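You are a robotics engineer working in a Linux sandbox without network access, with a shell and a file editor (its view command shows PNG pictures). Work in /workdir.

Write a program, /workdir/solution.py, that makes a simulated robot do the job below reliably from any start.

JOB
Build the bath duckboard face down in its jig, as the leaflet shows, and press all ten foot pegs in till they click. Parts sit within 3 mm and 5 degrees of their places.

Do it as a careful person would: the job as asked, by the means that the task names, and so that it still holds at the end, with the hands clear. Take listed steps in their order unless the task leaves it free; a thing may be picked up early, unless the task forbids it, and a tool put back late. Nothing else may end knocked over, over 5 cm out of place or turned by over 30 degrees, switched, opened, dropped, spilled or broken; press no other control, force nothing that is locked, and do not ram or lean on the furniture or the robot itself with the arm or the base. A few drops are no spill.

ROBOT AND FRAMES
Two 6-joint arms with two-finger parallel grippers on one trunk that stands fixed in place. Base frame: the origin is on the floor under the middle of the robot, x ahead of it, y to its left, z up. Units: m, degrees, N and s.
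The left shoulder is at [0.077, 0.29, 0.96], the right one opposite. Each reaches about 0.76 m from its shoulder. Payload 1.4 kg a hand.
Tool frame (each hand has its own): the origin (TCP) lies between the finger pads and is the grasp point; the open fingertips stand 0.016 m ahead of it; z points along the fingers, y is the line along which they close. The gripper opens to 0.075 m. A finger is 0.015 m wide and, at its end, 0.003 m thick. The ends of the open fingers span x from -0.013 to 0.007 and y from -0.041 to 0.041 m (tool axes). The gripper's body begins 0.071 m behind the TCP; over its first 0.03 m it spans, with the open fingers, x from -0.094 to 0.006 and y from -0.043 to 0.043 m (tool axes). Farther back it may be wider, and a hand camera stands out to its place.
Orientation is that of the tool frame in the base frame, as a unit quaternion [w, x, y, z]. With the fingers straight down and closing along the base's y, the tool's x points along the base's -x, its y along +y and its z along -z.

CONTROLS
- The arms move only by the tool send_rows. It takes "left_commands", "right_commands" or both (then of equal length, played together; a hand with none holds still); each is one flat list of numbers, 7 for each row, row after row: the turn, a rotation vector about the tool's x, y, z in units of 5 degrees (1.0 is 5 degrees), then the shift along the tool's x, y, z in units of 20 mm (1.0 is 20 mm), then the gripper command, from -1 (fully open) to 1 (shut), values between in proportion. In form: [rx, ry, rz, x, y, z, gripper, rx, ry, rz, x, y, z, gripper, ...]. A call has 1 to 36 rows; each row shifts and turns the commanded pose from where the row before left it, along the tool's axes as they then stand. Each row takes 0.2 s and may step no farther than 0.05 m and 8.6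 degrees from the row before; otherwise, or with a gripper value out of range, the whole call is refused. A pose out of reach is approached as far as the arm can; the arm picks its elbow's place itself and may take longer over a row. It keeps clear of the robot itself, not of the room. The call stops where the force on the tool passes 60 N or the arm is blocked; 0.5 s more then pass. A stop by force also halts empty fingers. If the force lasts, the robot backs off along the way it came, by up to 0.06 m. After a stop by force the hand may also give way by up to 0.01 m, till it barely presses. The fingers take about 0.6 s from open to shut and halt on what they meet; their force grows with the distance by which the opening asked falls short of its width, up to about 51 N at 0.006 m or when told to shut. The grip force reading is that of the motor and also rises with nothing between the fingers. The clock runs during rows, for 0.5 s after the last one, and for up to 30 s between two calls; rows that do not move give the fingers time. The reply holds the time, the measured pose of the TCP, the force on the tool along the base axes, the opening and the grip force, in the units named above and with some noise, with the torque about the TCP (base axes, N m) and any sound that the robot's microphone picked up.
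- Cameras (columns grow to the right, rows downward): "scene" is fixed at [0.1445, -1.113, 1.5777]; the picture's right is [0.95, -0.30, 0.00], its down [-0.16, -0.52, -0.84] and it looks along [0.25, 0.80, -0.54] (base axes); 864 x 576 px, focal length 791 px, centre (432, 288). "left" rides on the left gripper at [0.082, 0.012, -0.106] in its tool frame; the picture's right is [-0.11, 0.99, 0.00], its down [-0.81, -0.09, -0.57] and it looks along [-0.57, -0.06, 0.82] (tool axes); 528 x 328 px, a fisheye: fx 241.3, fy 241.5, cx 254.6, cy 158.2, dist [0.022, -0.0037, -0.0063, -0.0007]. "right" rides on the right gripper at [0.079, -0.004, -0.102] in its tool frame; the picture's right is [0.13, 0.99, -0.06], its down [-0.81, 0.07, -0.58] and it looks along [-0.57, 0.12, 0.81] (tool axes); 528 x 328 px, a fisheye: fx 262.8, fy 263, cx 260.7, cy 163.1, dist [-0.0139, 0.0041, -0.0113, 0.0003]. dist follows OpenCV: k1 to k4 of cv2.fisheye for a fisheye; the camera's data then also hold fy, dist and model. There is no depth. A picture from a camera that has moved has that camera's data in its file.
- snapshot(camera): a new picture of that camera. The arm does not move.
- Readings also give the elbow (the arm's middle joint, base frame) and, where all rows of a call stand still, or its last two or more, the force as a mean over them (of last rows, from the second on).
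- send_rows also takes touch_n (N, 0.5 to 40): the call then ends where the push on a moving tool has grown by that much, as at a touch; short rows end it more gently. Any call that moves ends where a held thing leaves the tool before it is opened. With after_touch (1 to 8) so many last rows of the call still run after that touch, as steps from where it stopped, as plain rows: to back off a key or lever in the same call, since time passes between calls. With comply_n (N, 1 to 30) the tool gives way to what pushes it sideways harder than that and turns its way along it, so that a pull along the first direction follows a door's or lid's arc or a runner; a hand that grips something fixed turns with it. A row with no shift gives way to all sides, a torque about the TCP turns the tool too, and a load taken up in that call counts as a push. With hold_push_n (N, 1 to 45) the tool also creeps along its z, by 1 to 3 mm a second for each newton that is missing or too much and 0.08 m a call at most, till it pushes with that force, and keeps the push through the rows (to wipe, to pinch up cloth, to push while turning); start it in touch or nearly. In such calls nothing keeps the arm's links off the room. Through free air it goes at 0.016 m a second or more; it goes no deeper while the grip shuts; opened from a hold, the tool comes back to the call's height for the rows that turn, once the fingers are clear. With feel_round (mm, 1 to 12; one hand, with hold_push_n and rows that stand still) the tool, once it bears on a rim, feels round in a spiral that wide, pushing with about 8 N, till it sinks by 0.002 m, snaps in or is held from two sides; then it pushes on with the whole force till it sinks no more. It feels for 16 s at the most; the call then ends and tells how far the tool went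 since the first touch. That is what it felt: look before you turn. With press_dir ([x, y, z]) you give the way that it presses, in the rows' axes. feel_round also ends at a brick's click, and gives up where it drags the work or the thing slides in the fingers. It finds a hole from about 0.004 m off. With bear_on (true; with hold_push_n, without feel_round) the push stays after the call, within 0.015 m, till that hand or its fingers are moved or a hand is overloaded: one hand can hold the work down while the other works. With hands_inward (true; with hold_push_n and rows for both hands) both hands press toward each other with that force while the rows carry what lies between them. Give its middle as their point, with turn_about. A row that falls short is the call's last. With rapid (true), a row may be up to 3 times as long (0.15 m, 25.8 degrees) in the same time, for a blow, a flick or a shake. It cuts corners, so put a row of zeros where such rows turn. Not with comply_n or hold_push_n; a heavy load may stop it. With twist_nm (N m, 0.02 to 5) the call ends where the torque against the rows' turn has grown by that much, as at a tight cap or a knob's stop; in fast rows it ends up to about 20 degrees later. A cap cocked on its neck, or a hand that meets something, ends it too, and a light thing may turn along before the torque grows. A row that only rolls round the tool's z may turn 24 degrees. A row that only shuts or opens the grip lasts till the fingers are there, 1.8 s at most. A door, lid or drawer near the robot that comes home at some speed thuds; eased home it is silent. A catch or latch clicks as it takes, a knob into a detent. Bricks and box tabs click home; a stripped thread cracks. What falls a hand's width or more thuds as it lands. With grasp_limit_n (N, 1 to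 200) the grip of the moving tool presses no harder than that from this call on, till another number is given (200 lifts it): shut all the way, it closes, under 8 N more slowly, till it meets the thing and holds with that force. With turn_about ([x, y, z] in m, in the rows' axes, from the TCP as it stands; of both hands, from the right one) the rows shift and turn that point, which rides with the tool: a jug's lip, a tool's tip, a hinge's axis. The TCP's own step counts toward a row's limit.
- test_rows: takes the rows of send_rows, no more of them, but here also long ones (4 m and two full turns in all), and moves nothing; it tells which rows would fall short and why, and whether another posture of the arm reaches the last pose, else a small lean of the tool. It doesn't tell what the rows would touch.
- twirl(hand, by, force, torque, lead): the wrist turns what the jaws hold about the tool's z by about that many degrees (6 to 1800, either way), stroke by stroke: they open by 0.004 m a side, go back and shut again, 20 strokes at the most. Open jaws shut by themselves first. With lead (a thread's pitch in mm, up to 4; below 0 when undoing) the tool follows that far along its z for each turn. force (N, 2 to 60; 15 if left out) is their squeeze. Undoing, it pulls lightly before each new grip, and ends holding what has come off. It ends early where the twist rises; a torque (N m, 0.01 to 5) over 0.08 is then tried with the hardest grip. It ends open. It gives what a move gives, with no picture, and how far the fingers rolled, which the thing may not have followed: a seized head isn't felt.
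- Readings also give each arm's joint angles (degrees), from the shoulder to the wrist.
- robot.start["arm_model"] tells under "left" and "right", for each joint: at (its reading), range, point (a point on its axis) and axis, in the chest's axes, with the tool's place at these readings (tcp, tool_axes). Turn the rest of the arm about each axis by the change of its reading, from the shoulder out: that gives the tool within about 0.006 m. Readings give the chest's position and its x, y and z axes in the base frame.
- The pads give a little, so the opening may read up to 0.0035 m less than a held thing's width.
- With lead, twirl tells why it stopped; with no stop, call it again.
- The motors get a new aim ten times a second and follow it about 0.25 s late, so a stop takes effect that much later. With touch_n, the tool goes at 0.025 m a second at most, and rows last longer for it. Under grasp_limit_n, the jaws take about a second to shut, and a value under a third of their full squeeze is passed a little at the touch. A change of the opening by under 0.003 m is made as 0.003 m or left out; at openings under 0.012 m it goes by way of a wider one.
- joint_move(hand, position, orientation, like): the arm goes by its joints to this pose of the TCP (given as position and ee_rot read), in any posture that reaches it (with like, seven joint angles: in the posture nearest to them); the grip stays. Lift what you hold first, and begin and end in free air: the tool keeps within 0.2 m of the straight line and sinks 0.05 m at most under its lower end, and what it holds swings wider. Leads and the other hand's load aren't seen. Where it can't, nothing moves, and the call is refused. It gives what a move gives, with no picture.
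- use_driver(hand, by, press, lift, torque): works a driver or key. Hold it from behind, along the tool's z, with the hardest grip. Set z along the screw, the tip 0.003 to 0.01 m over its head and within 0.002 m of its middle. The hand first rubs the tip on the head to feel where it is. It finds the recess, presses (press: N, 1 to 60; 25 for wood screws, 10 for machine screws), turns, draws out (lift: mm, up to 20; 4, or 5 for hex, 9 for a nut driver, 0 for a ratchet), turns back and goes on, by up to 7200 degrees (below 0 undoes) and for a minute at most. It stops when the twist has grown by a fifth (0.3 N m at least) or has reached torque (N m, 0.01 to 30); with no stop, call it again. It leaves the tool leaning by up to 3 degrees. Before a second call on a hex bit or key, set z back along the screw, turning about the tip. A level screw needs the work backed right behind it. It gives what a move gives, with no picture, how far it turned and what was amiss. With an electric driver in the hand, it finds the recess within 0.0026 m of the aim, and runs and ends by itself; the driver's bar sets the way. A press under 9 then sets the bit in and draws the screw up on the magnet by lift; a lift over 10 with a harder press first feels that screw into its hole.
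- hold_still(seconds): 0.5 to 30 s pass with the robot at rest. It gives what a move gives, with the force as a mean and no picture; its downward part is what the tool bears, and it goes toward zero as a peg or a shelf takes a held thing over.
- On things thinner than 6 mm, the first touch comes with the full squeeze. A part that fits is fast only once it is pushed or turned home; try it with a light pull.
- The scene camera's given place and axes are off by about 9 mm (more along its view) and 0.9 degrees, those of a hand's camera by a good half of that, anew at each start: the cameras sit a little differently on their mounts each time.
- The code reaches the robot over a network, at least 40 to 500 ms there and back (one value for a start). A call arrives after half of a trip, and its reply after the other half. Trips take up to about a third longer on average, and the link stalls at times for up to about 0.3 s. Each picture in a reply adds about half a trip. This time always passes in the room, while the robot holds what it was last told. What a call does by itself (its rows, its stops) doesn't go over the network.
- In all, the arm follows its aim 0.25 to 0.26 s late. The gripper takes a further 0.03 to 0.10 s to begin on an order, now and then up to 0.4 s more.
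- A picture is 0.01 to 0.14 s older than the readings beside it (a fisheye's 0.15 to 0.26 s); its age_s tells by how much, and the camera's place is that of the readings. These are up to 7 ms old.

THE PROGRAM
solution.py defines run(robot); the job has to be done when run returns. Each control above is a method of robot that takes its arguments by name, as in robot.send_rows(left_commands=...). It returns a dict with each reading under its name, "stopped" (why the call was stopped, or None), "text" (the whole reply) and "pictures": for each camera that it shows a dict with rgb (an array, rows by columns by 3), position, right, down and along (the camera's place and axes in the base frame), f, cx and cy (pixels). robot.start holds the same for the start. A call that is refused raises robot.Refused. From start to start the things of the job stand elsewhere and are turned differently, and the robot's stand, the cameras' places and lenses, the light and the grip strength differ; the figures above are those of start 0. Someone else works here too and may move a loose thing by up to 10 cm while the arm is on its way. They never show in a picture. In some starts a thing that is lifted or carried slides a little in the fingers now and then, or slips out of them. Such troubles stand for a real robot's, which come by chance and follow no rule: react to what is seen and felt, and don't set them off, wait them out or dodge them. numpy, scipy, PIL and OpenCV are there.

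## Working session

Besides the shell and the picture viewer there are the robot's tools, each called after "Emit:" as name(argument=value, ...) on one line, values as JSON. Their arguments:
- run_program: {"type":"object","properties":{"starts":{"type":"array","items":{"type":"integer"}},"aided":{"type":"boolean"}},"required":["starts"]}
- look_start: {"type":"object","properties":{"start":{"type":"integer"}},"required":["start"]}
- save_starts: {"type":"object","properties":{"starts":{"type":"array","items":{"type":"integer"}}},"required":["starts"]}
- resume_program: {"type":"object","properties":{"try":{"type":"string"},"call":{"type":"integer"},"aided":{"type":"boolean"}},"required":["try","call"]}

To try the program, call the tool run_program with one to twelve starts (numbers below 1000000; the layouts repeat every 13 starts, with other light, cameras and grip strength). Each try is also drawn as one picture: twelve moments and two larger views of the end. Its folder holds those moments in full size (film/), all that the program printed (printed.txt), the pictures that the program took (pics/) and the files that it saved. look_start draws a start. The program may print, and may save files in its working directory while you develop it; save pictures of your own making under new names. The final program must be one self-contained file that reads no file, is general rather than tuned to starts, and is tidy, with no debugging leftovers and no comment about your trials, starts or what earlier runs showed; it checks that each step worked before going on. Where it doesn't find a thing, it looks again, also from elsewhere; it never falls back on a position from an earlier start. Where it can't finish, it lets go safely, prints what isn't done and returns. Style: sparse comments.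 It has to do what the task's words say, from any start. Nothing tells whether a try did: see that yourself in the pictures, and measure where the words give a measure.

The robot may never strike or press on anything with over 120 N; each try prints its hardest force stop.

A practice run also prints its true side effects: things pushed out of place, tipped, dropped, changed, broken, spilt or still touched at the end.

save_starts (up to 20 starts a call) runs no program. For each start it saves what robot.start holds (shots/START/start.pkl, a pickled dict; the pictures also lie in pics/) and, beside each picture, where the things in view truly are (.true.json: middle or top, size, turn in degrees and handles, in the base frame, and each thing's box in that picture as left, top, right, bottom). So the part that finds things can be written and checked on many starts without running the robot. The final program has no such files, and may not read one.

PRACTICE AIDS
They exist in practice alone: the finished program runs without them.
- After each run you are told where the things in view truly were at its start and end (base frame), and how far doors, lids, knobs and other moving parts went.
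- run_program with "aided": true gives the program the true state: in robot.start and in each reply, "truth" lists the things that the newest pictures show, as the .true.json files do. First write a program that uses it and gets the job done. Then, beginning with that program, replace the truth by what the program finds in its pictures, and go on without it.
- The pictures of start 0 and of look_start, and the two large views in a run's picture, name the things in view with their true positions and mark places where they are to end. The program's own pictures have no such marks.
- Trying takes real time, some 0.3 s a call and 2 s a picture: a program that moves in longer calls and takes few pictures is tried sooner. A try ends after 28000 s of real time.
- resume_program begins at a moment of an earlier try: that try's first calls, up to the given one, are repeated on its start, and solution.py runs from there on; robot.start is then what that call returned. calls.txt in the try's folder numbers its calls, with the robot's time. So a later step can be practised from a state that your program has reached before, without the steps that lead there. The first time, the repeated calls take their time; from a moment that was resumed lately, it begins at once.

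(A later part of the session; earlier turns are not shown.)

View /workdir/runs/068_start227/film.png

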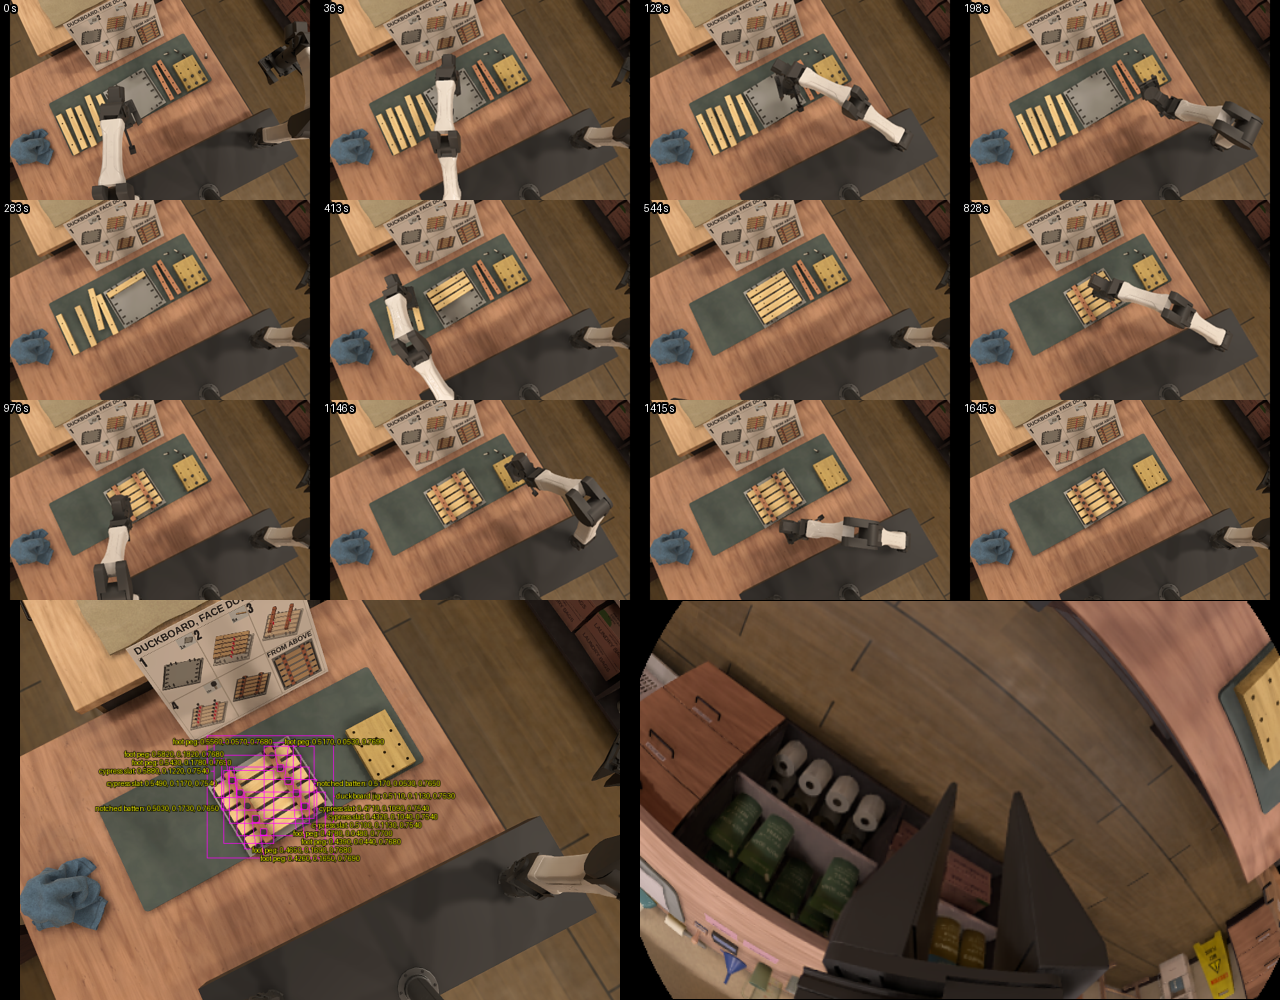

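```bash
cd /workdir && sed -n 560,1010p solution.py
```

```text
        def stripes(rgb):
            return np.minimum(cv2.morphologyEx(np.log(rgb + 10) @ tint, cv2.MORPH_TOPHAT, disc(19)), 0.25)

        enough = len(guesses) + 4
        for T in match_marks(view, z, axis, beside, np.pi, 300, stripes, 5):
            repeats = ((np.abs(apply(inv(other), T[:3, 3])) < [0.16, 0.03, 1]).all() for other in guesses)
            if len(guesses) < enough and T[0, 3] < 0.73 and not any(repeats):
                guesses.append(T)
    return guesses


def find_plain_bar(view, kind, scale, z, known):
    """The best fit of a bar that shows no holes, and which of its faces is up."""
    axis, elsewhere, rated = np.outer(np.linspace(-0.1, 0.1, 45), [scale, 0, 0]), view.without(known, 1), []
    for T, (face, end) in itertools.product(wooden_stripes(elsewhere, kind, scale, z),
                                            ((1, 0), (2, 0) if kind == "slat" else (1, np.pi))):
        shape = bar_shape(scale, kind, face)
        found = search(view, shape, T @ spin(end), [2, 1, 2, 10, 5, 6])
        uv = view.project(apply(found.T, axis))
        shades = np.log(sample(view.rgb, uv) + 10)[sample(elsewhere.usable, uv) > 0.99]
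        wooden = (len(shades) > 25 and np.median(shades @ [1, 0, -1]) > 0.15
                  and np.percentile(np.abs(np.diff(shades.T)), 90) < 0.08)
        rated.append((found._replace(support=merit(found) / len(shape.rows) * wooden), face))
    return max(rated, key=lambda entry: entry[0].support)


def upside_down(view, kind, T, scale):
    """Whether a slat shows no hole, or a batten the light and dark bands of its lugs."""
    zones = SLAT_HOLES[:, 0] if kind == "slat" else BATTEN_HOLES[1:, 0] - PITCH / 2
    x, y = np.mgrid[-0.011:0.011:23j, -1:1:8j].reshape(2, -1)
    points = np.stack(np.broadcast_arrays(zones[:, None] + x, y * (0.002 if kind == "slat" else 0.007), 0), -1)
    uv = view.project(apply(T, scale * points))
    shades = np.log(sample(view.rgb, uv).mean(2) + 10).reshape(-1, 23, 8).mean(2)[sample(view.usable, uv).min(1) > 0.99]
    steps = shades[:, 3:] - shades[:, :-3]
    marked = (np.minimum(steps.max(1), -steps.min(1)) > 0.07).sum()
    return marked == 0 < len(shades) if kind == "slat" else marked > 1


def round_heads(view, z):
    """Where a view has dark round things of the size of a peg's head."""
    cell = 0.0015
    points, rgb, shown = from_above(view, z, cell)
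    green = cv2.GaussianBlur(np.log(rgb[..., 1] + 10), (0, 0), 1.0)
    slope = np.array(np.gradient(green))
    slope *= shown / (norm(slope, axis=0) + 0.015)
    outward = np.mgrid[-8:9, -8:9] * cell
    radius = norm(outward, axis=0) + 1e-9
    ring = np.exp(-((radius - HEAD_R) / 0.0012) ** 2)
    score = sum(cv2.filter2D(part, -1, axis / radius * ring / ring.sum()) for part, axis in zip(slope, outward))
    return points[peaks(score * shown, 7, 0.45)][:60]


def pale_shanks(view, z):
    """Middles and directions of short pale bars with something dark at an end."""
    cell = 0.0015
    points, rgb, shown = from_above(view, z, cell)
    shades = cv2.GaussianBlur(np.log(rgb + 10), (0, 0), 0.8)
    pallor, grey = shades @ np.float32([-1, 1, 1]), shades.mean(2)
    cells = np.argwhere(cv2.morphologyEx(pallor, cv2.MORPH_TOPHAT, np.ones((7, 7), np.uint8)) * shown > 0.15)[:20000]
    score, yaws = np.zeros(shown.shape), np.zeros(shown.shape)
    for yaw in np.arange(36 * bool(len(cells))) * 10 * DEG:
        def at(image, spots):
            offsets = np.array(spots) * 0.001 / cell @ about(2, yaw)[:2, :2].T
            return sample(image, (cells + offsets[:, None])[..., ::-1])
        along = [(-6, 0), (0, 0), (6, 0)]
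        beside = np.sort(at(pallor, [(-4, 7), (5, 7), (-4, -7), (5, -7), (16, 0)]), 0)[-3:].mean(0)
        head = at(grey, [(-15, 0), (-15, 4), (-15, -4)]).mean(0)
        here = np.minimum(at(pallor, along).min(0) - beside, at(grey, along).min(0) - head - 0.2)
        better = here > score[tuple(cells.T)]
        score[tuple(cells[better].T)], yaws[tuple(cells[better].T)] = here[better], yaw
    best = peaks(score, 9, 0.15)
    return list(zip(points[best], yaws[best]))[:60]


def resting(view, point, height, things, floor):
    """Where the sight line through a point is that high over the floor, or over a top that it meets."""
    spots = [(view.on_level(point, thing.place[2] + height), thing) for thing in things]
    return [view.on_level(point, floor + height)] + [
        spot for spot, thing in spots if thing.shape.distance(apply(inv(thing.T), spot - height * UP)) < 0.003]


def lying(head, yaw, scale, slope=0.0):
    """Pose of a peg on its side, with its head at a point and its tip toward a heading and down a slope."""
    R = about(2, yaw) @ about(1, slope - np.pi / 2)
    return pose(R, head - scale * R @ HEAD)


def stance(T):
    """1 for an upright peg, 0 for a lying one and -1 for one on its head."""
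    return int(T[2, 2] / 0.8)


def peg_merit(view, shape, found, things):
    """How well a fitted peg shows: its edges, an evenly dark head and a pale shank."""
    eye = view.T[:3, 3]

    def shades(points):
        hidden = [thing.shape.hides(apply(inv(thing.T), eye), apply(inv(thing.T), points), 0.0005) for thing in things]
        uv = view.project(points)
        return np.log(sample(view.rgb, uv)[(sample(view.usable, uv) > 0.99) & ~np.any(hidden, 0)].mean(1) + 10)

    if found.count < 18:
        return 0.0
    middle, way = apply(found.T, HEAD), stance(found.T)
    across = unit(np.cross(middle - eye, view.T[:3, 0]))
    circle = about(2, np.arange(12) * 30 * DEG)[:, :2, 0] @ [across, np.cross(unit(middle - eye), across)]
    head = shades(middle + np.r_[0.0055 * circle, 0.003 * circle])
    ground = shades(middle + 0.0125 * circle + 0.02 * unit(eye - middle))
    shank = shades(apply(found.T, np.outer([-0.028, -0.024, -0.02], UP) * shape.scale))
    if len(head) < 12 or len(ground) < 5:
        return 0.0
    dark = np.percentile(head, 60 + 25 * way)
    pale = 1.0 if way > 0 else np.median(shank) - dark if len(shank) else 0.0
    contrast = np.percentile(ground, 80) - dark + 0.6 * (way == 0)
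    return found.support * min(pale / 0.45, contrast / 0.35, 1) - 0.1 * (way < 0)


def things_near(things, point, reach):
    return [thing for thing in things if thing.shape.distance(apply(inv(thing.T), point)) < reach]


def usual_pegs(view, s, level, things, mouths):
    """Guesses, with spreads, at pegs that stand in a hole or at the block, lie about or stand on their heads."""
    for mouth in mouths:
        yield shift(mouth + (HEAD_H + 0.007) * UP), [3, 3, 0.1, 1.2, 1.2, 5]
    for point, yaw in pale_shanks(view, level + 0.008):
        for middle in resting(view, point, s * HEAD_R, things, level - MAT / 3):
            for way in (yaw, yaw + np.pi):
                yield lying(middle - 0.016 * s * heading(way), way, s), [8, 6, 0.1, 3, 3, 3]
    blocks = [thing for thing in things if thing.kind == "block"]
    for top in round_heads(view, level + 0.004 + s * (PEG_L - HEAD_H / 2)) - s * HEAD:
        if any(block.shape.distance(apply(inv(block.T), top) * [1, 1, 0]) < 0.008 for block in blocks):
            yield shift(top), [2, 2, 0.1, 3, 3, 1]
    for point in round_heads(view, level + 0.01):
        for middle in resting(view, point, s * HEAD_H / 2, things, level - MAT / 3):
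            yield pose(about(0, np.pi), middle + s * HEAD), [2, 2, 0.1, 3, 3, 3]


def leaning_pegs(view, s, level, things):
    """Guesses at pegs that have fallen on the slats or battens with their tips down."""
    ring = about(2, np.arange(16) * np.pi / 8)[:, 0]
    bars = [thing for thing in things if thing.kind in ("slat", "batten")]
    for point in round_heads(view, level + 0.04):
        for head in resting(view, point, s * HEAD_R, bars, level)[1:]:
            inside, outside = (np.log(sample(view.rgb, view.project(head + radius * ring)).mean(1) + 10)
                               for radius in (0.0062, 0.014))
            if np.ptp(inside) < 0.82 * (np.percentile(outside, 70) - inside.mean()):
                for T in (lying(head, yaw * DEG, s, 60 * DEG) for yaw in range(0, 360, 30)):
                    if not any(things_near(things, apply(T, k * HEAD), -0.001) for k in (1, 3, 5)):
                        yield T, [8, 8, 0.1, 2, 2, 2]


def find_pegs(view, shape, guesses, things, known):
    """The fits of those guesses that the view bears out and that are no known peg."""
    def new(T):
        return 0.19 < T[0, 3] < 0.77 and not any(same_peg(view, other.T, T) for other in known + kept)

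    rated, kept = [], []
    for T, spread in guesses:
        near = things_near(things, T[:3, 3], 0.08)
        if new(T) and peg_merit(view, shape, fit(view, shape, T, spread, near, (4, 3, 2)), near) > 0.4:
            found = search(view, shape, T, spread, near, 200)
            rated.append(found._replace(support=peg_merit(view, shape, found, near),
                                        information=found.information + inv(covariance(spread))))
    for found in sorted(rated, key=lambda found: -found.support * merit(found)):
        if found.support > np.interp(norm((found.T - view.T)[:3, 3]), [0.22, 0.36], [0.63, 0.75]) and new(found.T):
            kept.append(found)
    return kept


def same_peg(view, first, second):
    """Whether two poses of a peg cover each other in a view."""
    a, b = (view.on_level(apply(T, [HEAD] if stance(T) else [HEAD, 4 * HEAD]), first[2, 3]) for T in (first, second))
    return norm(a[0] - b[0]) < 0.012 or norm(a[:, None] - b, axis=2).min() < 0.005


class Belief:
    """Kalman estimate of the parts' scale, the jig's place and the errors of the arms and cameras."""

    def __init__(self, scene_pose):
        mm = 0.001
        spreads = {"scale": [0.04], "level": [0.015], "jig": [0.1] * 3,
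                   "scene": [0.7 * DEG] * 3 + [6 * mm, 6 * mm, 12 * mm]}
        for side in BASES:
            spreads.update({(side, "base"): np.r_[np.array([0.25, 0.2, 0.1]) * DEG, 2.5 * mm, 2.5 * mm, 1.5 * mm],
                            (side, "joints"): np.array([0.7, 0.8, 0.5, 2, 1.6, 3]) * DEG,
                            (side, "sag"): np.array([0.01, 0.6, 0.8, 1.3, 1.5, 0.01]) * DEG,
                            (side, "play"): np.full(6, 0.1 * DEG),
                            (side, "tool"): [0.25 * DEG] * 3 + [0.5 * mm, 0.4 * mm, 1.0 * mm],
                            (side, "drift"): np.array([0.12, 0.08, 0.1, 0.2, 0.2, 0.2]) * DEG})
        ends = np.cumsum([len(s) for s in spreads.values()])
        self.index = {key: np.arange(end - len(s), end) for (key, s), end in zip(spreads.items(), ends)}
        self.spread = np.concatenate(list(spreads.values()))
        self.x, self.P = np.zeros(ends[-1]), np.diag(self.spread ** 2)
        self.x[:2] = 0.97, 0.745
        stoop = np.zeros(ends[-1])
        for side in BASES:
            self.x[self.index[side, "sag"]] = np.array([0, 0.9, 1.0, 2.5, -5.2, 0]) * DEG
            self.x[self.index[side, "tool"][3:]] = -0.9 * mm, 0, -1.5 * mm
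            stoop[self.index[side, "base"][1]] = 0.8 * DEG  # the trunk's pitch, which both arms share
        self.x -= stoop
        self.P += np.outer(stoop, stoop)
        self.scene_pose, self.mounts = scene_pose, {}

    @property
    def scale(self):
        return self.x[0]

    @property
    def level(self):
        """Height of the mat's top."""
        return self.x[1]

    def hand(self, side, q, way=0.0, x=None):
        """True tool pose at motor angles q, when the joints last moved the given way."""
        x = self.x if x is None else x
        base, joints, sag, play, tool, drift = (x[self.index[side, key]] for key in
                                                ("base", "joints", "sag", "play", "tool", "drift"))
        T = forward(side, q + joints + sag * levers(q) - play * way + drift)
        T[:3, 3] -= BASES[side]
        return pose(rot(base[:3]), base[3:] + BASES[side]) @ T @ nudge(tool)

    def motors(self, side, T):
        """Motor angles for one true tool pose or many."""
        base, joints, sag, tool, drift = (self.x[self.index[side, key]] for key in
                                          ("base", "joints", "sag", "tool", "drift"))
        q = inverse(side, shift(BASES[side]) @ inv(pose(rot(base[:3]), base[3:] + BASES[side])) @ T @ inv(nudge(tool)))
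        q = q - joints - drift
        return q - sag * levers(q - sag * levers(q))

    def camera(self, name, state, x=None):
        x = self.x if x is None else x
        if name == "scene":
            return self.scene_pose @ nudge(x[self.index["scene"]])
        return self.hand(name, *state, x) @ self.mounts[name]

    def jig(self, x=None):
        scale, level, px, py, yaw = (self.x if x is None else x)[:5]
        return pose(about(2, yaw), [px, py, level + scale * PLATE])

    def put_jig(self, T):
        k = self.index["jig"]
        self.x[k] = T[0, 3], T[1, 3], self.x[k[2]] + wrap(yaw_of(T) - self.x[k[2]], np.pi)
        self.P[k], self.P[:, k] = 0, 0
        self.loosen_jig(0.015)

    def loosen_jig(self, distance):
        k = np.r_[self.index["level"], self.index["jig"]]
        self.P[k, k] += (distance * np.array([0.3, 1, 1, 5])) ** 2

    def moved(self, side, travel):
        k, keep = self.index[side, "drift"], np.exp(-0.1 - travel / (25 * DEG))
        self.x[k] *= keep
        self.P[k] *= keep
        self.P[:, k] *= keep
        self.P[k, k] += (1 - keep ** 2) * self.spread[k] ** 2

    def expect(self, camera, state):
        """How each unknown shifts the jig as that camera sees it, and the doubt that follows."""
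        frame = inv(self.jig()) @ self.camera(camera, state)
        H = np.zeros((6, len(self.x)))
        for key, index in self.index.items():
            if key in ("scale", "level", "jig", camera) or key[0] == camera:
                for k in index:
                    x = self.x.copy()
                    x[k] += 1e-5
                    seen = inv(self.camera(camera, state, x)) @ self.jig(x)
                    seen[:3, 3] *= self.x[0] / x[0]
                    H[:, k] = six(frame @ seen) / 1e-5
        return H, H @ self.P @ H.T + covariance([0.12, 0.12, 0.05, 0.2, 0.2, 0.4])

    def update(self, H, doubt, found):
        gain = self.P @ H.T
        self.x = self.x + gain @ np.linalg.solve(doubt, found.step)
        self.P = self.P - gain @ np.linalg.solve(found.information @ doubt + np.eye(6), found.information) @ gain.T
        self.P = (self.P + self.P.T) / 2


OPEN, PAST_HEAD = 0.075, 0.024  # the widest opening, and one in which a peg cannot hang by its head
STIFFNESS = np.array([80, 80, 80, 10, 10, 10])
DITHER = np.array([0.52, 0.85, -0.72, 0.6, -0.55, 0.4]) * DEG
FRICTION = np.array([0.25, 1.0, 0.45, 0.35, 0.5, 0.3]) * DEG
FADE = np.linspace(2.5, 0.9, 10)
LONGEST_LEAD, WIDEST_LEAD = 0.22, 37 * DEG  # a call that ends farther from its command counts as blocked
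PADS = np.array([0.001, 0, 0.011])


class Failure(Exception):
    """A step did not work out."""


class Arm:
    """Moves one arm by true poses. A fading dither frees its joints from their friction."""

    def __init__(self, robot, side, belief):
        self.robot, self.side, self.belief = robot, side, belief
        self.q, self.bias, self.way = np.zeros(6), np.zeros(6), np.zeros(6)
        self.read(robot.start)
        self.aim = forward(side, self.q)
        self.opening, self.goal = OPEN, self.q
        self.held, self.hold, self.adrift, self.clicks = None, None, False, 0

    @property
    def T(self):
        return self.belief.hand(self.side, self.q, self.way)

    def motors(self, T):
        return self.belief.motors(self.side, T)

    def read(self, reply):
        angles = np.delete(reply[self.side + "_joint angles"], 2) - [0, 0, 0, 0, 90, 0]
        q = angles * DEG * ([-1, 1, 1, 1, 1, -1] if self.side == "left" else [1, 1, 1, 1, -1, 1])
        T, turn = forward(self.side, q), Rotation.from_quat(np.roll(reply[self.side + "_ee_rot"], -1))
        error = np.r_[reply[self.side + "_position"] - T[:3, 3], rotvec(turn.as_matrix() @ T[:3, :3].T), np.zeros(6)]
        weight = np.repeat([8, 1, 1.3], [3, 3, 6])
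        q += np.linalg.lstsq(np.r_[jacobian(self.side, q), np.eye(6)] * weight[:, None], error * weight, rcond=None)[0]
        self.belief.moved(self.side, np.abs(q - self.q).max())
        self.q, self.width, self.reply = q, reply[self.side + "_grip_width"], reply

    def send(self, commands, **options):
        """Plays joint commands as rows."""
        rows = []
        for q in commands:
            goal = forward(self.side, np.clip(q, LOWEST - 2 * DEG, HIGHEST + 2 * DEG))
            step = six(inv(self.aim) @ goal)
            for left in range(int(max(norm(step[:3]) / (8.4 * DEG), norm(step[3:]) / 0.048)) + 1, 0, -1):
                step = six(inv(self.aim) @ goal) / left
                self.aim = self.aim @ nudge(step)
                rows.append([*step[:3] / (5 * DEG), *step[3:] / 0.02, 1 - 2 * self.opening / OPEN])
        for first in range(0, len(rows), 36):
            options[self.side + "_commands"] = np.ravel(rows[first:first + 36]).tolist()
            self.read(self.robot.send_rows(**options))
            self.clicks += any(sound in self.reply["text"].partition("heard")[2] for sound in ("snap", "click"))
            if self.reply["stopped"]:
                self.aim, self.goal, self.adrift = forward(self.side, self.q), self.q, True
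                raise Failure(self.reply["stopped"])
            if "out of reach" in self.reply["text"]:
                self.adrift = True
                self.resync()
                raise Failure("a pose was out of reach")

    def resync(self):
        """Makes the commanded pose, which drifts over many rows and is in doubt after a stop, a known one again."""
        if self.adrift:
            self.aim, self.goal, self.bias, self.adrift = forward(self.side, self.q), self.q, np.zeros(6), False
        orientation = np.roll(Rotation.from_matrix(self.aim[:3, :3]).as_quat(), 1).tolist()
        with contextlib.suppress(self.robot.Refused):
            self.read(self.robot.joint_move(hand=self.side, position=self.aim[:3, 3].tolist(), orientation=orientation,
                                            like=list(map(float, self.reply[self.side + "_joint angles"]))))

    def follow(self, path, shake=0.0, fade=True, load=0.0):
        """Runs along motor angles, with a dither on the way and one that fades at the end."""
        sizes = np.r_[np.full(len(path), shake), FADE if fade else [], 0]
        path = np.r_[path, [path[-1]] * (len(sizes) - len(path))]
        self.goal = path[-1]
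        self.send(path - self.bias + load + np.outer(sizes * (-1) ** np.arange(len(sizes))[::-1], DITHER))
        self.way = np.tanh((self.goal + load - self.q) / (0.3 * DEG)) * (not fade)

    def line(self, poses, pace):
        start, path = self.belief.hand(self.side, self.goal), []
        for T in poses:
            step = six(inv(start) @ T)
            count = int(max(norm(step[3:]), 0.15 * norm(step[:3])) / pace) + 1
            path += [start @ nudge(step * k / count) for k in range(1, count + 1)]
            start = T
        return self.motors(np.array(path))

    def glide(self, *poses, pace=0.004, fade=True, push=0.0):
        """Goes through poses in straight lines, bearing down by push newtons."""
        self.follow(self.line(poses, pace), 1.9, fade, -push * jacobian(self.side, self.q)[2] / STIFFNESS)

    def slide(self, T, pace=0.003):
        """Goes straight without a dither, the commands ahead by the joints' friction."""
        path = self.line([T], pace)
        self.way, self.goal = np.tanh((path[-1] - self.goal) / (0.15 * DEG)), path[-1]
        self.send(path - self.bias + FRICTION * self.way)

    def learn(self, gain):
        """In free air, takes note of how far the joints hang off their commands."""
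        self.bias = np.clip(self.bias + gain * np.clip(self.q - self.goal, -DEG, DEG), -2 * DEG, 2 * DEG)

    def settle(self, T):
        self.glide(T, pace=0.006)
        self.learn(0.3)

    def rise(self, height, pace=0.006):
        self.goal = self.q
        self.glide(self.T, shift(height * UP) @ self.T, pace=pace, fade=False)

    def lift(self, height):
        self.goal = self.q
        self.slide(shift(height * UP) @ self.T, 0.005)

    def bear(self, poses, forces, shake=0.0):
        """Presses down by each force for one row, at one pose or at one for each."""
        path = self.motors(poses) + np.zeros((len(forces), 1))
        J = np.array([jacobian(self.side, q, PADS)[:3] for q in path])
        leads = -np.c_[forces] * J[:, 2] / STIFFNESS
        sizes = np.maximum(norm(J @ leads[..., None], axis=1) / LONGEST_LEAD,
                           leads[:, 1:4].sum(1, keepdims=True) / WIDEST_LEAD)
        dither = np.outer(shake * (-1) ** np.arange(len(forces)), DITHER)
        self.goal = path[-1]
        hard, eased = path + leads / np.maximum(sizes / 1.45, 1), path + leads / np.maximum(sizes, 1)
        self.send(np.r_[hard + dither, eased[-1:]] - self.bias)

    def grip(self, opening):
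        self.opening = opening
        self.send([inverse(self.side, self.aim)] * (2 if opening else 5), grasp_limit_n=200)


class Thing:
    def __init__(self, kind, shape, T, face=0, support=1.0):
        self.kind, self.shape, self.T, self.face, self.support = kind, shape, T, face, support
        self.doubt, self.sure = None, True

    @property
    def place(self):
        return self.T[:3, 3]

    def lumps(self):
        """Short convex pieces that together cover it."""
        pieces = []
        for box in self.shape.boxes:
            count = int(box[3] / 0.012) + 1
            pieces += [apply(self.T, box[:3] + box[3:] * ([2 * k + 1 - count, 0, 0] + CORNERS) / [count, 1, 1])
                       for k in range(count)]
        return pieces


def solid(size, T):
    shape = Shape()
    shape.box([0, 0, 0], size, ANY, 1.0)
    return Thing("furniture", shape.done(), T)


def hand_balls(width):
    """Points (tool frame) with radii that outline the hand, its camera and its wrist."""
    balls = []
    for z in (16, 12, 7, 2, -4, -11, -20, -30, -41, -52):
        back, thick = np.interp(-z, [-16, 11, 52], [-6, -30, -68]), np.interp(-z, [-16, 11, 52], [3, 7.7, 24.5])
        for x, y in itertools.product(np.linspace(7, back, 3 if z > 5 else 5), (0, thick)):
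            balls += [[x, side * (500 * width + y), z, 0 if z > 0 else 2] for side in (-1, 1)]
    balls += [[x, y, -73, 7] for x in (-92, -45, 4) for y in np.linspace(-45, 45, 7)]
    balls += [[79, y, -120, 22] for y in (-6, 14)] + [[40, 0, -135, 12], [-44, 0, -120, 45], [-44, 0, -190, 50]]
    return np.array(balls) / 1000


def clearance(poses, balls, things, floor):
    """Least distance of the balls from the things and the floor, for each pose."""
    points = apply(poses, balls[:, :3])
    gaps = np.minimum(points[..., 2] - floor, 0.1)
```

```bash
cd /workdir && sed -n 1010,1375p solution.py
```

```text
    gaps = np.minimum(points[..., 2] - floor, 0.1)
    for thing in things:
        local = apply(inv(thing.T), points)
        near = (np.abs(local) < (np.abs(thing.shape.boxes[:, :3]) + thing.shape.boxes[:, 3:]).max(0) + 0.07).all(-1)
        gaps[near] = np.minimum(gaps[near], thing.shape.distance(local[near]))
    return (gaps - balls[:, 3]).min(-1, initial=0.1)


def strain(arm, poses, lift=0.04):
    """A cost that grows near the joints' limits, at these poses and just above them."""
    room = np.inf
    for q in (arm.motors(poses), arm.motors(shift(lift * UP) @ poses)):
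        room = np.minimum(room, np.minimum(q - LOWEST, HIGHEST - q))
    cost = (np.maximum(1 - room / (np.array([10, 10, 22, 10, 15, 15]) * DEG), 0) ** 2).sum(-1)
    return np.where(room.min(-1) > 1.5 * DEG, 2 * cost, np.inf)


def crowding(gap, wanted=0.003):
    return np.where(gap > -0.0015, 3 * np.maximum(1 - gap / wanted, 0) ** 2, np.inf)


def cheapest(costs, extra):
    """Index and cost of the best choice; the dear extra cost is worked out only as far as needed."""
    order = np.argsort(costs)[:np.isfinite(costs).sum()]
    best, least = None, np.inf
    for first in range(0, min(len(order), 3000), 100):
        some = order[first:first + 100]
        if costs[some[0]] >= least:
            break
        total = costs[some] + extra(some)
        if total.min() < least:
            best, least = some[total.argmin()], total.min()
    return best, least


def choices(*axes):
    return [axis.ravel() for axis in np.meshgrid(*axes, indexing="ij")]


def fingertips(width):
    return np.array([[x, side * width / 2, 0.016] for x in (-0.005, 0.007) for side in (-1, 1)])


def tips_at(R, middle, lowest, width):
    """Tool poses with the pads' ends over a point and the lowest fingertip corner at a height."""
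    T = pose(R, middle - R @ PADS)
    T[..., 2, 3] = lowest - (R[..., 2, :] @ fingertips(width).T).min(-1)
    return T


class Bench:
    """The two arms, what they know of the things on the table, and how they get about and look."""

    def __init__(self, robot):
        self.robot = robot
        self.belief = Belief(View(robot.start["pictures"]["scene"]).T)
        self.arms = [Arm(robot, side, self.belief) for side in BASES]
        for arm in self.arms:
            self.belief.mounts[arm.side] = inv(arm.aim) @ View(robot.start["pictures"][arm.side]).T
        self.things = [solid([0.34, 0.86, 0.12], shift([0, 0, 0.81]))]
        self.jig, self.jig_lost = None, True
        self.berth = np.eye(4)  # where the jig first stood, in its own frame

    @property
    def scale(self):
        return self.belief.scale

    @property
    def level(self):
        return self.belief.level

    def all_of(self, *kinds):
        return [thing for thing in self.things if thing.kind in kinds]

    def screens(self, thing=None):
        """What may hide a thing."""
        return [other for other in self.things if other.kind != "furniture" and other is not thing]

    def lumps_of(self, *kinds):
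        return [lump for thing in self.all_of(*kinds) for lump in thing.lumps()]

    def forget(self, stale):
        self.things = [thing for thing in self.things if thing not in stale]

    def other(self, arm):
        return self.arms[arm is self.arms[0]]

    def nearest(self, point):
        return min(self.arms, key=lambda arm: norm(point - BASES[arm.side]))

    def gap(self, poses, width, skip=(), floor=None):
        things = [thing for thing in self.things if thing not in skip]
        return clearance(poses, hand_balls(width), things, self.level if floor is None else floor)

    def aloft(self, poses):
        return self.gap(poses, OPEN, floor=self.level + 0.04) > 0.02

    def arch(self, arm, q):
        """A path to motor angles that clears the things."""
        balls = hand_balls(arm.width)
        if arm.held:
            load = np.concatenate(Thing("load", arm.held.shape, arm.hold).lumps())
            balls = np.r_[balls, np.c_[load, np.zeros(len(load))]]
        things = [thing for thing in self.things if thing is not arm.held]
        things.append(solid([0.2, 0.11, 0.2], self.other(arm).T @ shift(-0.13 * UP)))
        best = None
        for rise, fold in ((0, 0), (4, 0), (8, 0), (14, 0), (14, 12), (22, 22), (35, 35), (25, 0)):
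            detour = np.array([0, -rise, fold, 0, 0, 0]) * DEG
            count = int(norm((np.abs(q - arm.goal) + 2 * np.abs(detour)) * [2, 2, 1.5, 1, 1, 1]) / (7 * DEG)) + 3
            t = (1 - np.cos(np.linspace(0, np.pi, min(count, 33))))[:, None] / 2
            path = arm.goal + t * (q - arm.goal) + detour * np.abs(np.sin(np.pi * t)) ** 0.7
            gaps = clearance(np.array([self.belief.hand(arm.side, step) for step in path]), balls, things, self.level)
            short = (np.minimum(0.035, np.minimum(gaps[0] + 0.04 * t, gaps[-1] + 0.04 * (1 - t)))[:, 0] - gaps).max()
            if best is None or short < best[0]:
                best = short, path
            if short < 0.004:
                break
        return best[1][1:]

    def swing(self, arm, q, fade=False):
        for _ in range(2):
            if arm.adrift:
                arm.resync()
            arm.follow(self.arch(arm, q), fade=fade)
            if np.abs(arm.q - q).max() < 4 * DEG:
                return
            arm.adrift = True
        raise Failure("the arm does not get where it is sent")

    def rest(self, arm, turn=60):
        return np.array([turn if arm.side == "left" else -turn, 0, 95, 80, 0, 0]) * DEG

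    def park(self, arm, turn=60):
        if np.abs(arm.q - self.rest(arm, turn)).max() > 5 * DEG:
            self.swing(arm, self.rest(arm, turn))

    def travel(self, arm, T):
        if not self.other(arm).held:
            self.park(self.other(arm))
        if not arm.held:
            arm.resync()
        self.swing(arm, arm.motors(T), fade=True)
        arm.learn(0.4)

    def arm_lumps(self, side, q):
        T, ball = self.belief.hand(side, q), unit(np.r_[CORNERS, np.eye(3), -np.eye(3)])
        chain = [BASES[side] - 0.08 * UP, *joints_at(side, q), apply(T, [-0.04, 0, -0.07])]
        lumps = [np.r_[a + 0.055 * ball, b + 0.055 * ball] for a, b in zip(chain, chain[1:])]
        hand = apply(T, np.r_[hand_balls(OPEN)[:, :3], [0.08, 0, -0.12] + 0.03 * ball])
        return lumps + [np.r_[chain[-1] + 0.07 * ball, hand]]

    def picture(self, name):
        return View(self.robot.snapshot(camera=name)["pictures"][name])

    def locate(self, view, arm=None, state=None, width=None, count=600):
        """Masks the robot in a view, and corrects the camera's pose by the jig where that shows."""
        name = arm.side if arm else "scene"
        state = state or (arm and (arm.q, arm.way))
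        view.T = self.belief.camera(name, state)
        lumps = [lump for other in self.arms if other is not arm for lump in self.arm_lumps(other.side, other.q)]
        if arm:
            lumps += [apply(self.belief.hand(name, *state), lump) for lump in hand_lumps(width or arm.width)]
            if arm.held:
                arm.held.T = arm.T @ arm.hold
        view = view.without(lumps)
        view.on_jig = any(self.sight_jig(view, name, state, count, *landmark) for landmark in self.landmarks())
        view.T = self.belief.camera(name, state)
        return view

    def landmarks(self):
        """Shapes that tell the jig's place, each with the things that may hide it."""
        if self.jig:
            yield self.jig.shape, self.all_of("slat", "batten", "peg")
        if self.all_of("peg"):
            yield jig_shape(self.scale, filled=True), self.all_of("peg")

    def sight_jig(self, view, name, state, count, shape, others):
        """Learns from the jig's edges in a view; at a second try, allows for its having been pushed."""
        least = 0.6
        for slack in (0, 0.006):
            belief = copy.deepcopy(self.belief)
            belief.loosen_jig(slack)
            H, doubt = belief.expect(name, state)
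            found = search(view, shape, self.jig.T, doubt, others, 3000 if slack else count)
            if found.support < least or found.count < (36 if slack or found.support < 0.7 else 25):
                least = max(0.68, found.support + 0.15)
                self.jig_lost |= 0 < found.support < min(0.43, found.count / 55)
            elif slack or found.step @ inv(doubt) @ found.step < 16:
                self.belief.loosen_jig(slack)
                self.belief.update(H, doubt, found)
                self.follow_jig()
                self.jig_lost = False
                return True
        return False

    def follow_jig(self):
        before = self.jig.T
        riders = [thing for thing in self.all_of("slat", "batten", "peg") if self.in_jig(thing)]
        self.jig.T, self.jig.shape = self.belief.jig(), jig_shape(self.scale)
        for thing in riders:
            thing.T = self.jig.T @ inv(before) @ thing.T

    def in_jig(self, thing):
        return (np.abs(apply(inv(self.jig.T), thing.place)) < [0.12, 0.11, 0.07]).all()

    def look(self, arm):
        return self.locate(self.picture(arm.side), arm)

    def viewpoint(self, arm, point, distance, yaw=None):
        """A tool pose from which the hand's camera looks down on a point, clear of the fingers."""
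        squints = np.array([0, -25, 25] if distance < 0.2 else [0]) * DEG
        turn, tilt, lean, squint = choices(np.arange(-180, 180, 10) * DEG, np.arange(-30, 41, 5) * DEG,
                                           np.arange(-40, 41, 10) * DEG, squints)
        R, ray = tool_axes(turn, tilt, lean), about(0, squint) @ about(1, -20 * DEG) @ UP
        ray = (R @ ray[..., None])[..., 0]
        slant = np.arccos(np.clip(-ray[:, 2], -1, 1))
        for reach in distance + np.arange(0, 0.25, 0.03):
            poses = pose(R, point - R @ self.belief.mounts[arm.side][:3, 3] - reach * ray)
            costs = 3 * slant ** 2 + 0.3 * (np.abs(lean) + np.abs(squint) + strain(arm, poses, 0))
            costs += 0.1 * np.abs(arm.motors(poses) - arm.q).max(1) if yaw is None else 0.6 * np.abs(wrap(turn - yaw))
            best, _ = cheapest(costs, lambda some: np.where(self.aloft(poses[some]), 0, np.inf))
            if best is not None:
                return poses[best]
        raise Failure("no place to look from")

    def look_at(self, arm, point, distance=0.24, yaw=None):
        self.travel(arm, self.viewpoint(arm, point, distance, yaw))
        return self.look(arm)

    def refit(self, view, thing, spread, least=0.6, count=300):
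        """Corrects a thing's pose if it shows well enough; returns the fit's support, or else 0."""
        others = self.screens(thing)
        found = search(view, thing.shape, thing.T, spread, others, count)
        if thing.kind == "batten" and not self.all_of("peg"):
            # A row of holes also fits, though less well, a hole or two along.
            for T in found.T @ shift(np.outer([-2, -1, 1, 2], [PITCH * self.scale, 0, 0])):
                rival = fit(view, thing.shape, T, [1, 1, 1, 2, 2, 2], others)
                if rival.support > 0.85 and merit(rival) > max(1.15 * merit(found), 36):
                    found = rival
        if found.support <= least or found.count <= 15:
            return 0
        thing.T = found.T
        return found.support

    def see_held(self, arm, *spreads):
        """Corrects the held thing's place in the fingers; a wider spread counts only if it fits much better."""
        view, least = self.look(arm), 0.65
        if arm.width < 0.002:
            raise Failure("it is no longer in the hand")
        arm.held.T = arm.T @ arm.hold
        for spread in spreads:
            if least < 1:
                least = max(least, self.refit(view, arm.held, spread, least) + 0.15)
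        arm.hold = inv(arm.T) @ arm.held.T
        return view

    def let_go(self, arm, room=0.007):
        arm.held = None
        arm.grip(np.clip(arm.width + room, PAST_HEAD, OPEN))
        arm.rise(max(0.01, self.level + 0.08 - arm.T[2, 3]))

    def overviews(self):
        """Scene pictures, with the arms turned out of the way first one way and then others."""
        probe = View(self.robot.start["pictures"]["scene"])
        area = probe.project(np.mgrid[0.28:0.7:0.03, -0.5:0.65:0.03, self.level:self.level + 0.01].reshape(3, -1).T)
        turns, weight = (60, 40, 80, 100, 20, 0), np.ones(len(area))
        hidden = [np.array([sample(probe.without(self.arm_lumps(arm.side, self.rest(arm, turn))).usable, area) < 0.5
                            for turn in turns]) for arm in self.arms]
        for _ in range(2):
            picks = [(masks @ weight + 2 * np.arange(len(turns))).argmin() for masks in hidden]
            for arm, pick in zip(self.arms, picks):
                self.park(arm, turns[pick])
            weight += 20 * (hidden[0][picks[0]] | hidden[1][picks[1]])
            yield self.locate(self.picture("scene"))

    def views(self):
        """Ever more pictures of the whole table: the scene camera's, then the hands'."""
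        yield from self.overviews()
        for x, y in itertools.product((0.52, 0.36), (0.1, 0.3, 0.5, 0.65, -0.1, -0.3, -0.45)):
            with contextlib.suppress(Failure):
                yield self.look_at(self.arms[y < 0], np.array([x, y, self.level]), 0.33)

    def seek_jig(self):
        """Finds the jig, at the start and whenever it has not been where it was expected."""
        views, berth = self.views(), self.jig and self.jig.T @ self.berth
        while self.jig_lost:
            view = next(views, None)
            if view is None:
                raise Failure("the jig was not found")
            if self.jig_lost and (found := find_jig(view, self.level, self.scale)).support > 0.38 and found.count > 100:
                if not self.jig:
                    self.jig = Thing("jig", None, found.T)
                    leaflet = solid([0.2, 0.5, 0.3], shift(found.T[:3, 3] + [0.29, 0.07, 0.19]))  # behind the jig
                    self.things += [self.jig, leaflet]
                self.belief.put_jig(pose(found.T[:3, :3], view.on_level(found.T[:3, 3], self.level + PLATE)))
                self.follow_jig()
                self.locate(self.picture("scene"))
        if berth is not None:
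            self.berth = inv(self.jig.T) @ berth

    def till_jig_shows(self):
        """Has a move to the jig and a look at it repeated if the jig was no longer there."""
        self.belief.loosen_jig(0.0003)
        yield
        if self.jig_lost:
            self.seek_jig()
            yield

    def find_mount(self, arm, shots):
        """Corrects the place of the hand's camera by the outline of the fingers."""
        for view, _, _ in shots:
            view.T = self.belief.mounts[arm.side]
        doubt = covariance([0.4, 0.4, 0.4, 5, 4, 5])
        guesses = [search(view, finger_shape(width), np.eye(4), doubt, count=3000).T for view, _, width in shots]
        T = max(guesses, key=lambda guess: sum(fit(view, finger_shape(width), guess, doubt / 100, reaches=(2,)).count
                                               for view, _, width in shots))
        fits = [fit(view, finger_shape(width), np.eye(4), doubt, reaches=(3, 2, 2), step=six(T))
                for view, _, width in shots]
        step = np.linalg.solve(inv(doubt) + sum(found.information for found in fits),
                               sum((found.information + inv(doubt)) @ found.step for found in fits))
        self.belief.mounts[arm.side] = inv(nudge(step)) @ self.belief.mounts[arm.side]

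    def first_looks(self, arm):
        """Looks at the jig from high up, with several openings of the fingers; returns how often it showed."""
        outward = np.arctan2(*(self.jig.place - BASES[arm.side])[1::-1])
        shots, seen = [], 0
        for opening, distance, turn in ((0.075, 0.30, 0), (0.048, 0.25, -70), (0.021, 0.22, 0), (0.036, 0.25, 70)):
            arm.opening = opening
            self.travel(arm, self.viewpoint(arm, self.jig.place, distance, outward + turn * DEG))
            shots.append((self.picture(arm.side), (arm.q, arm.way), arm.width))
        self.find_mount(arm, shots)
        for view, state, width in shots:
            self.belief.moved(arm.side, 30 * DEG)
            seen += self.locate(view, arm, state, width, 6000).on_jig
        return seen

    def calibrate(self, arm):
        """Learns the arm's errors from views of the jig, at last from those that tell most."""
        for _ in range(4):
            self.seek_jig()
            with contextlib.suppress(Failure):
                if self.first_looks(arm) > 2 and not self.jig_lost:
                    poses = self.far_poses(arm)
                    for _ in range(min(4, len(poses))):
                        gains = [np.linalg.det(self.belief.expect(arm.side, (arm.motors(T), 0))[1]) for T in poses]
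                        self.travel(arm, poses.pop(np.argmax(gains)))
                        self.look(arm)
                    if not self.jig_lost:
                        return
        raise Failure("the jig was not seen from the hand")

    def far_poses(self, arm):
        """Tool poses from all over the arm's range in which its camera has the jig in view."""
        view = View(self.robot.start["pictures"][arm.side])

        def shown(T):
            view.T = T @ self.belief.mounts[arm.side]
            return len(trace(view, self.jig.shape, self.jig.T)[0])

        x, y, yaw, tilt = choices(np.arange(-0.27, 0.01, 0.09), np.arange(-0.36, 0.25, 0.12),
                                  np.arange(0, 360, 30) * DEG, np.array([-35, 15, 55]) * DEG)
        poses = pose(tool_axes(yaw, tilt), self.jig.place + np.c_[x, y, 0 * x + 0.11])
        poses = poses[(strain(arm, poses) < 1) & (np.abs(arm.motors(poses)[:, 0]) < 55 * DEG)]
        return [T for T in poses[self.aloft(poses)] if shown(T) > 150]
```

```bash
cd /workdir && python final.py /tmp/clean.py && cmp /tmp/clean.py solution.py && md5sum solution.py && cp solution.py solution_clean_068.py && ls runs/068_start227 && head -c 900 runs/068_start227/calls.txt
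```

```text
unused set()
undefined set()
2205 lines; over 120: 0 over 130: 0
570b9cf32d29c4726554500686954198  solution.py
calls.txt
film
film.png
pics
printed.txt
solution.py
1 5.9 s send_rows
2 9.2 s send_rows
3 9.3 s snapshot
4 11.1 s snapshot
5 12.1 s joint_move
6 20.0 s send_rows
7 21.9 s send_rows
8 22.0 s snapshot
9 22.9 s joint_move
10 29.0 s send_rows
11 29.1 s snapshot
12 30.0 s joint_move
13 36.0 s send_rows
14 36.2 s snapshot
15 37.2 s joint_move
16 43.2 s send_rows
17 43.4 s snapshot
18 46.5 s joint_move
19 54.5 s send_rows
20 56.5 s send_rows
21 56.6 s snapshot
22 58.6 s joint_move
23 66.4 s send_rows
24 68.5 s send_rows
25 68.6 s snapshot
26 70.5 s joint_move
27 78.4 s send_rows
28 79.9 s send_rows
29 80.0 s snapshot
30 81.9 s joint_move
31 89.8 s send_rows
32 94.5 s send_rows
33 94.6 s snapshot
34 102.6 s send_rows
35 105.0 s send_rows
36 105.9 s joint_move
37 113.8 s send_rows
38 118.7 s send_rows
39 118.8 s snapshot
40 119.8 s joint_move
41 127.6 s send_rows
42 132.9 s send_rows
43 133.0 s snapshot
44 134.0 s joint_move
45 141.9 s send_rows
4
```

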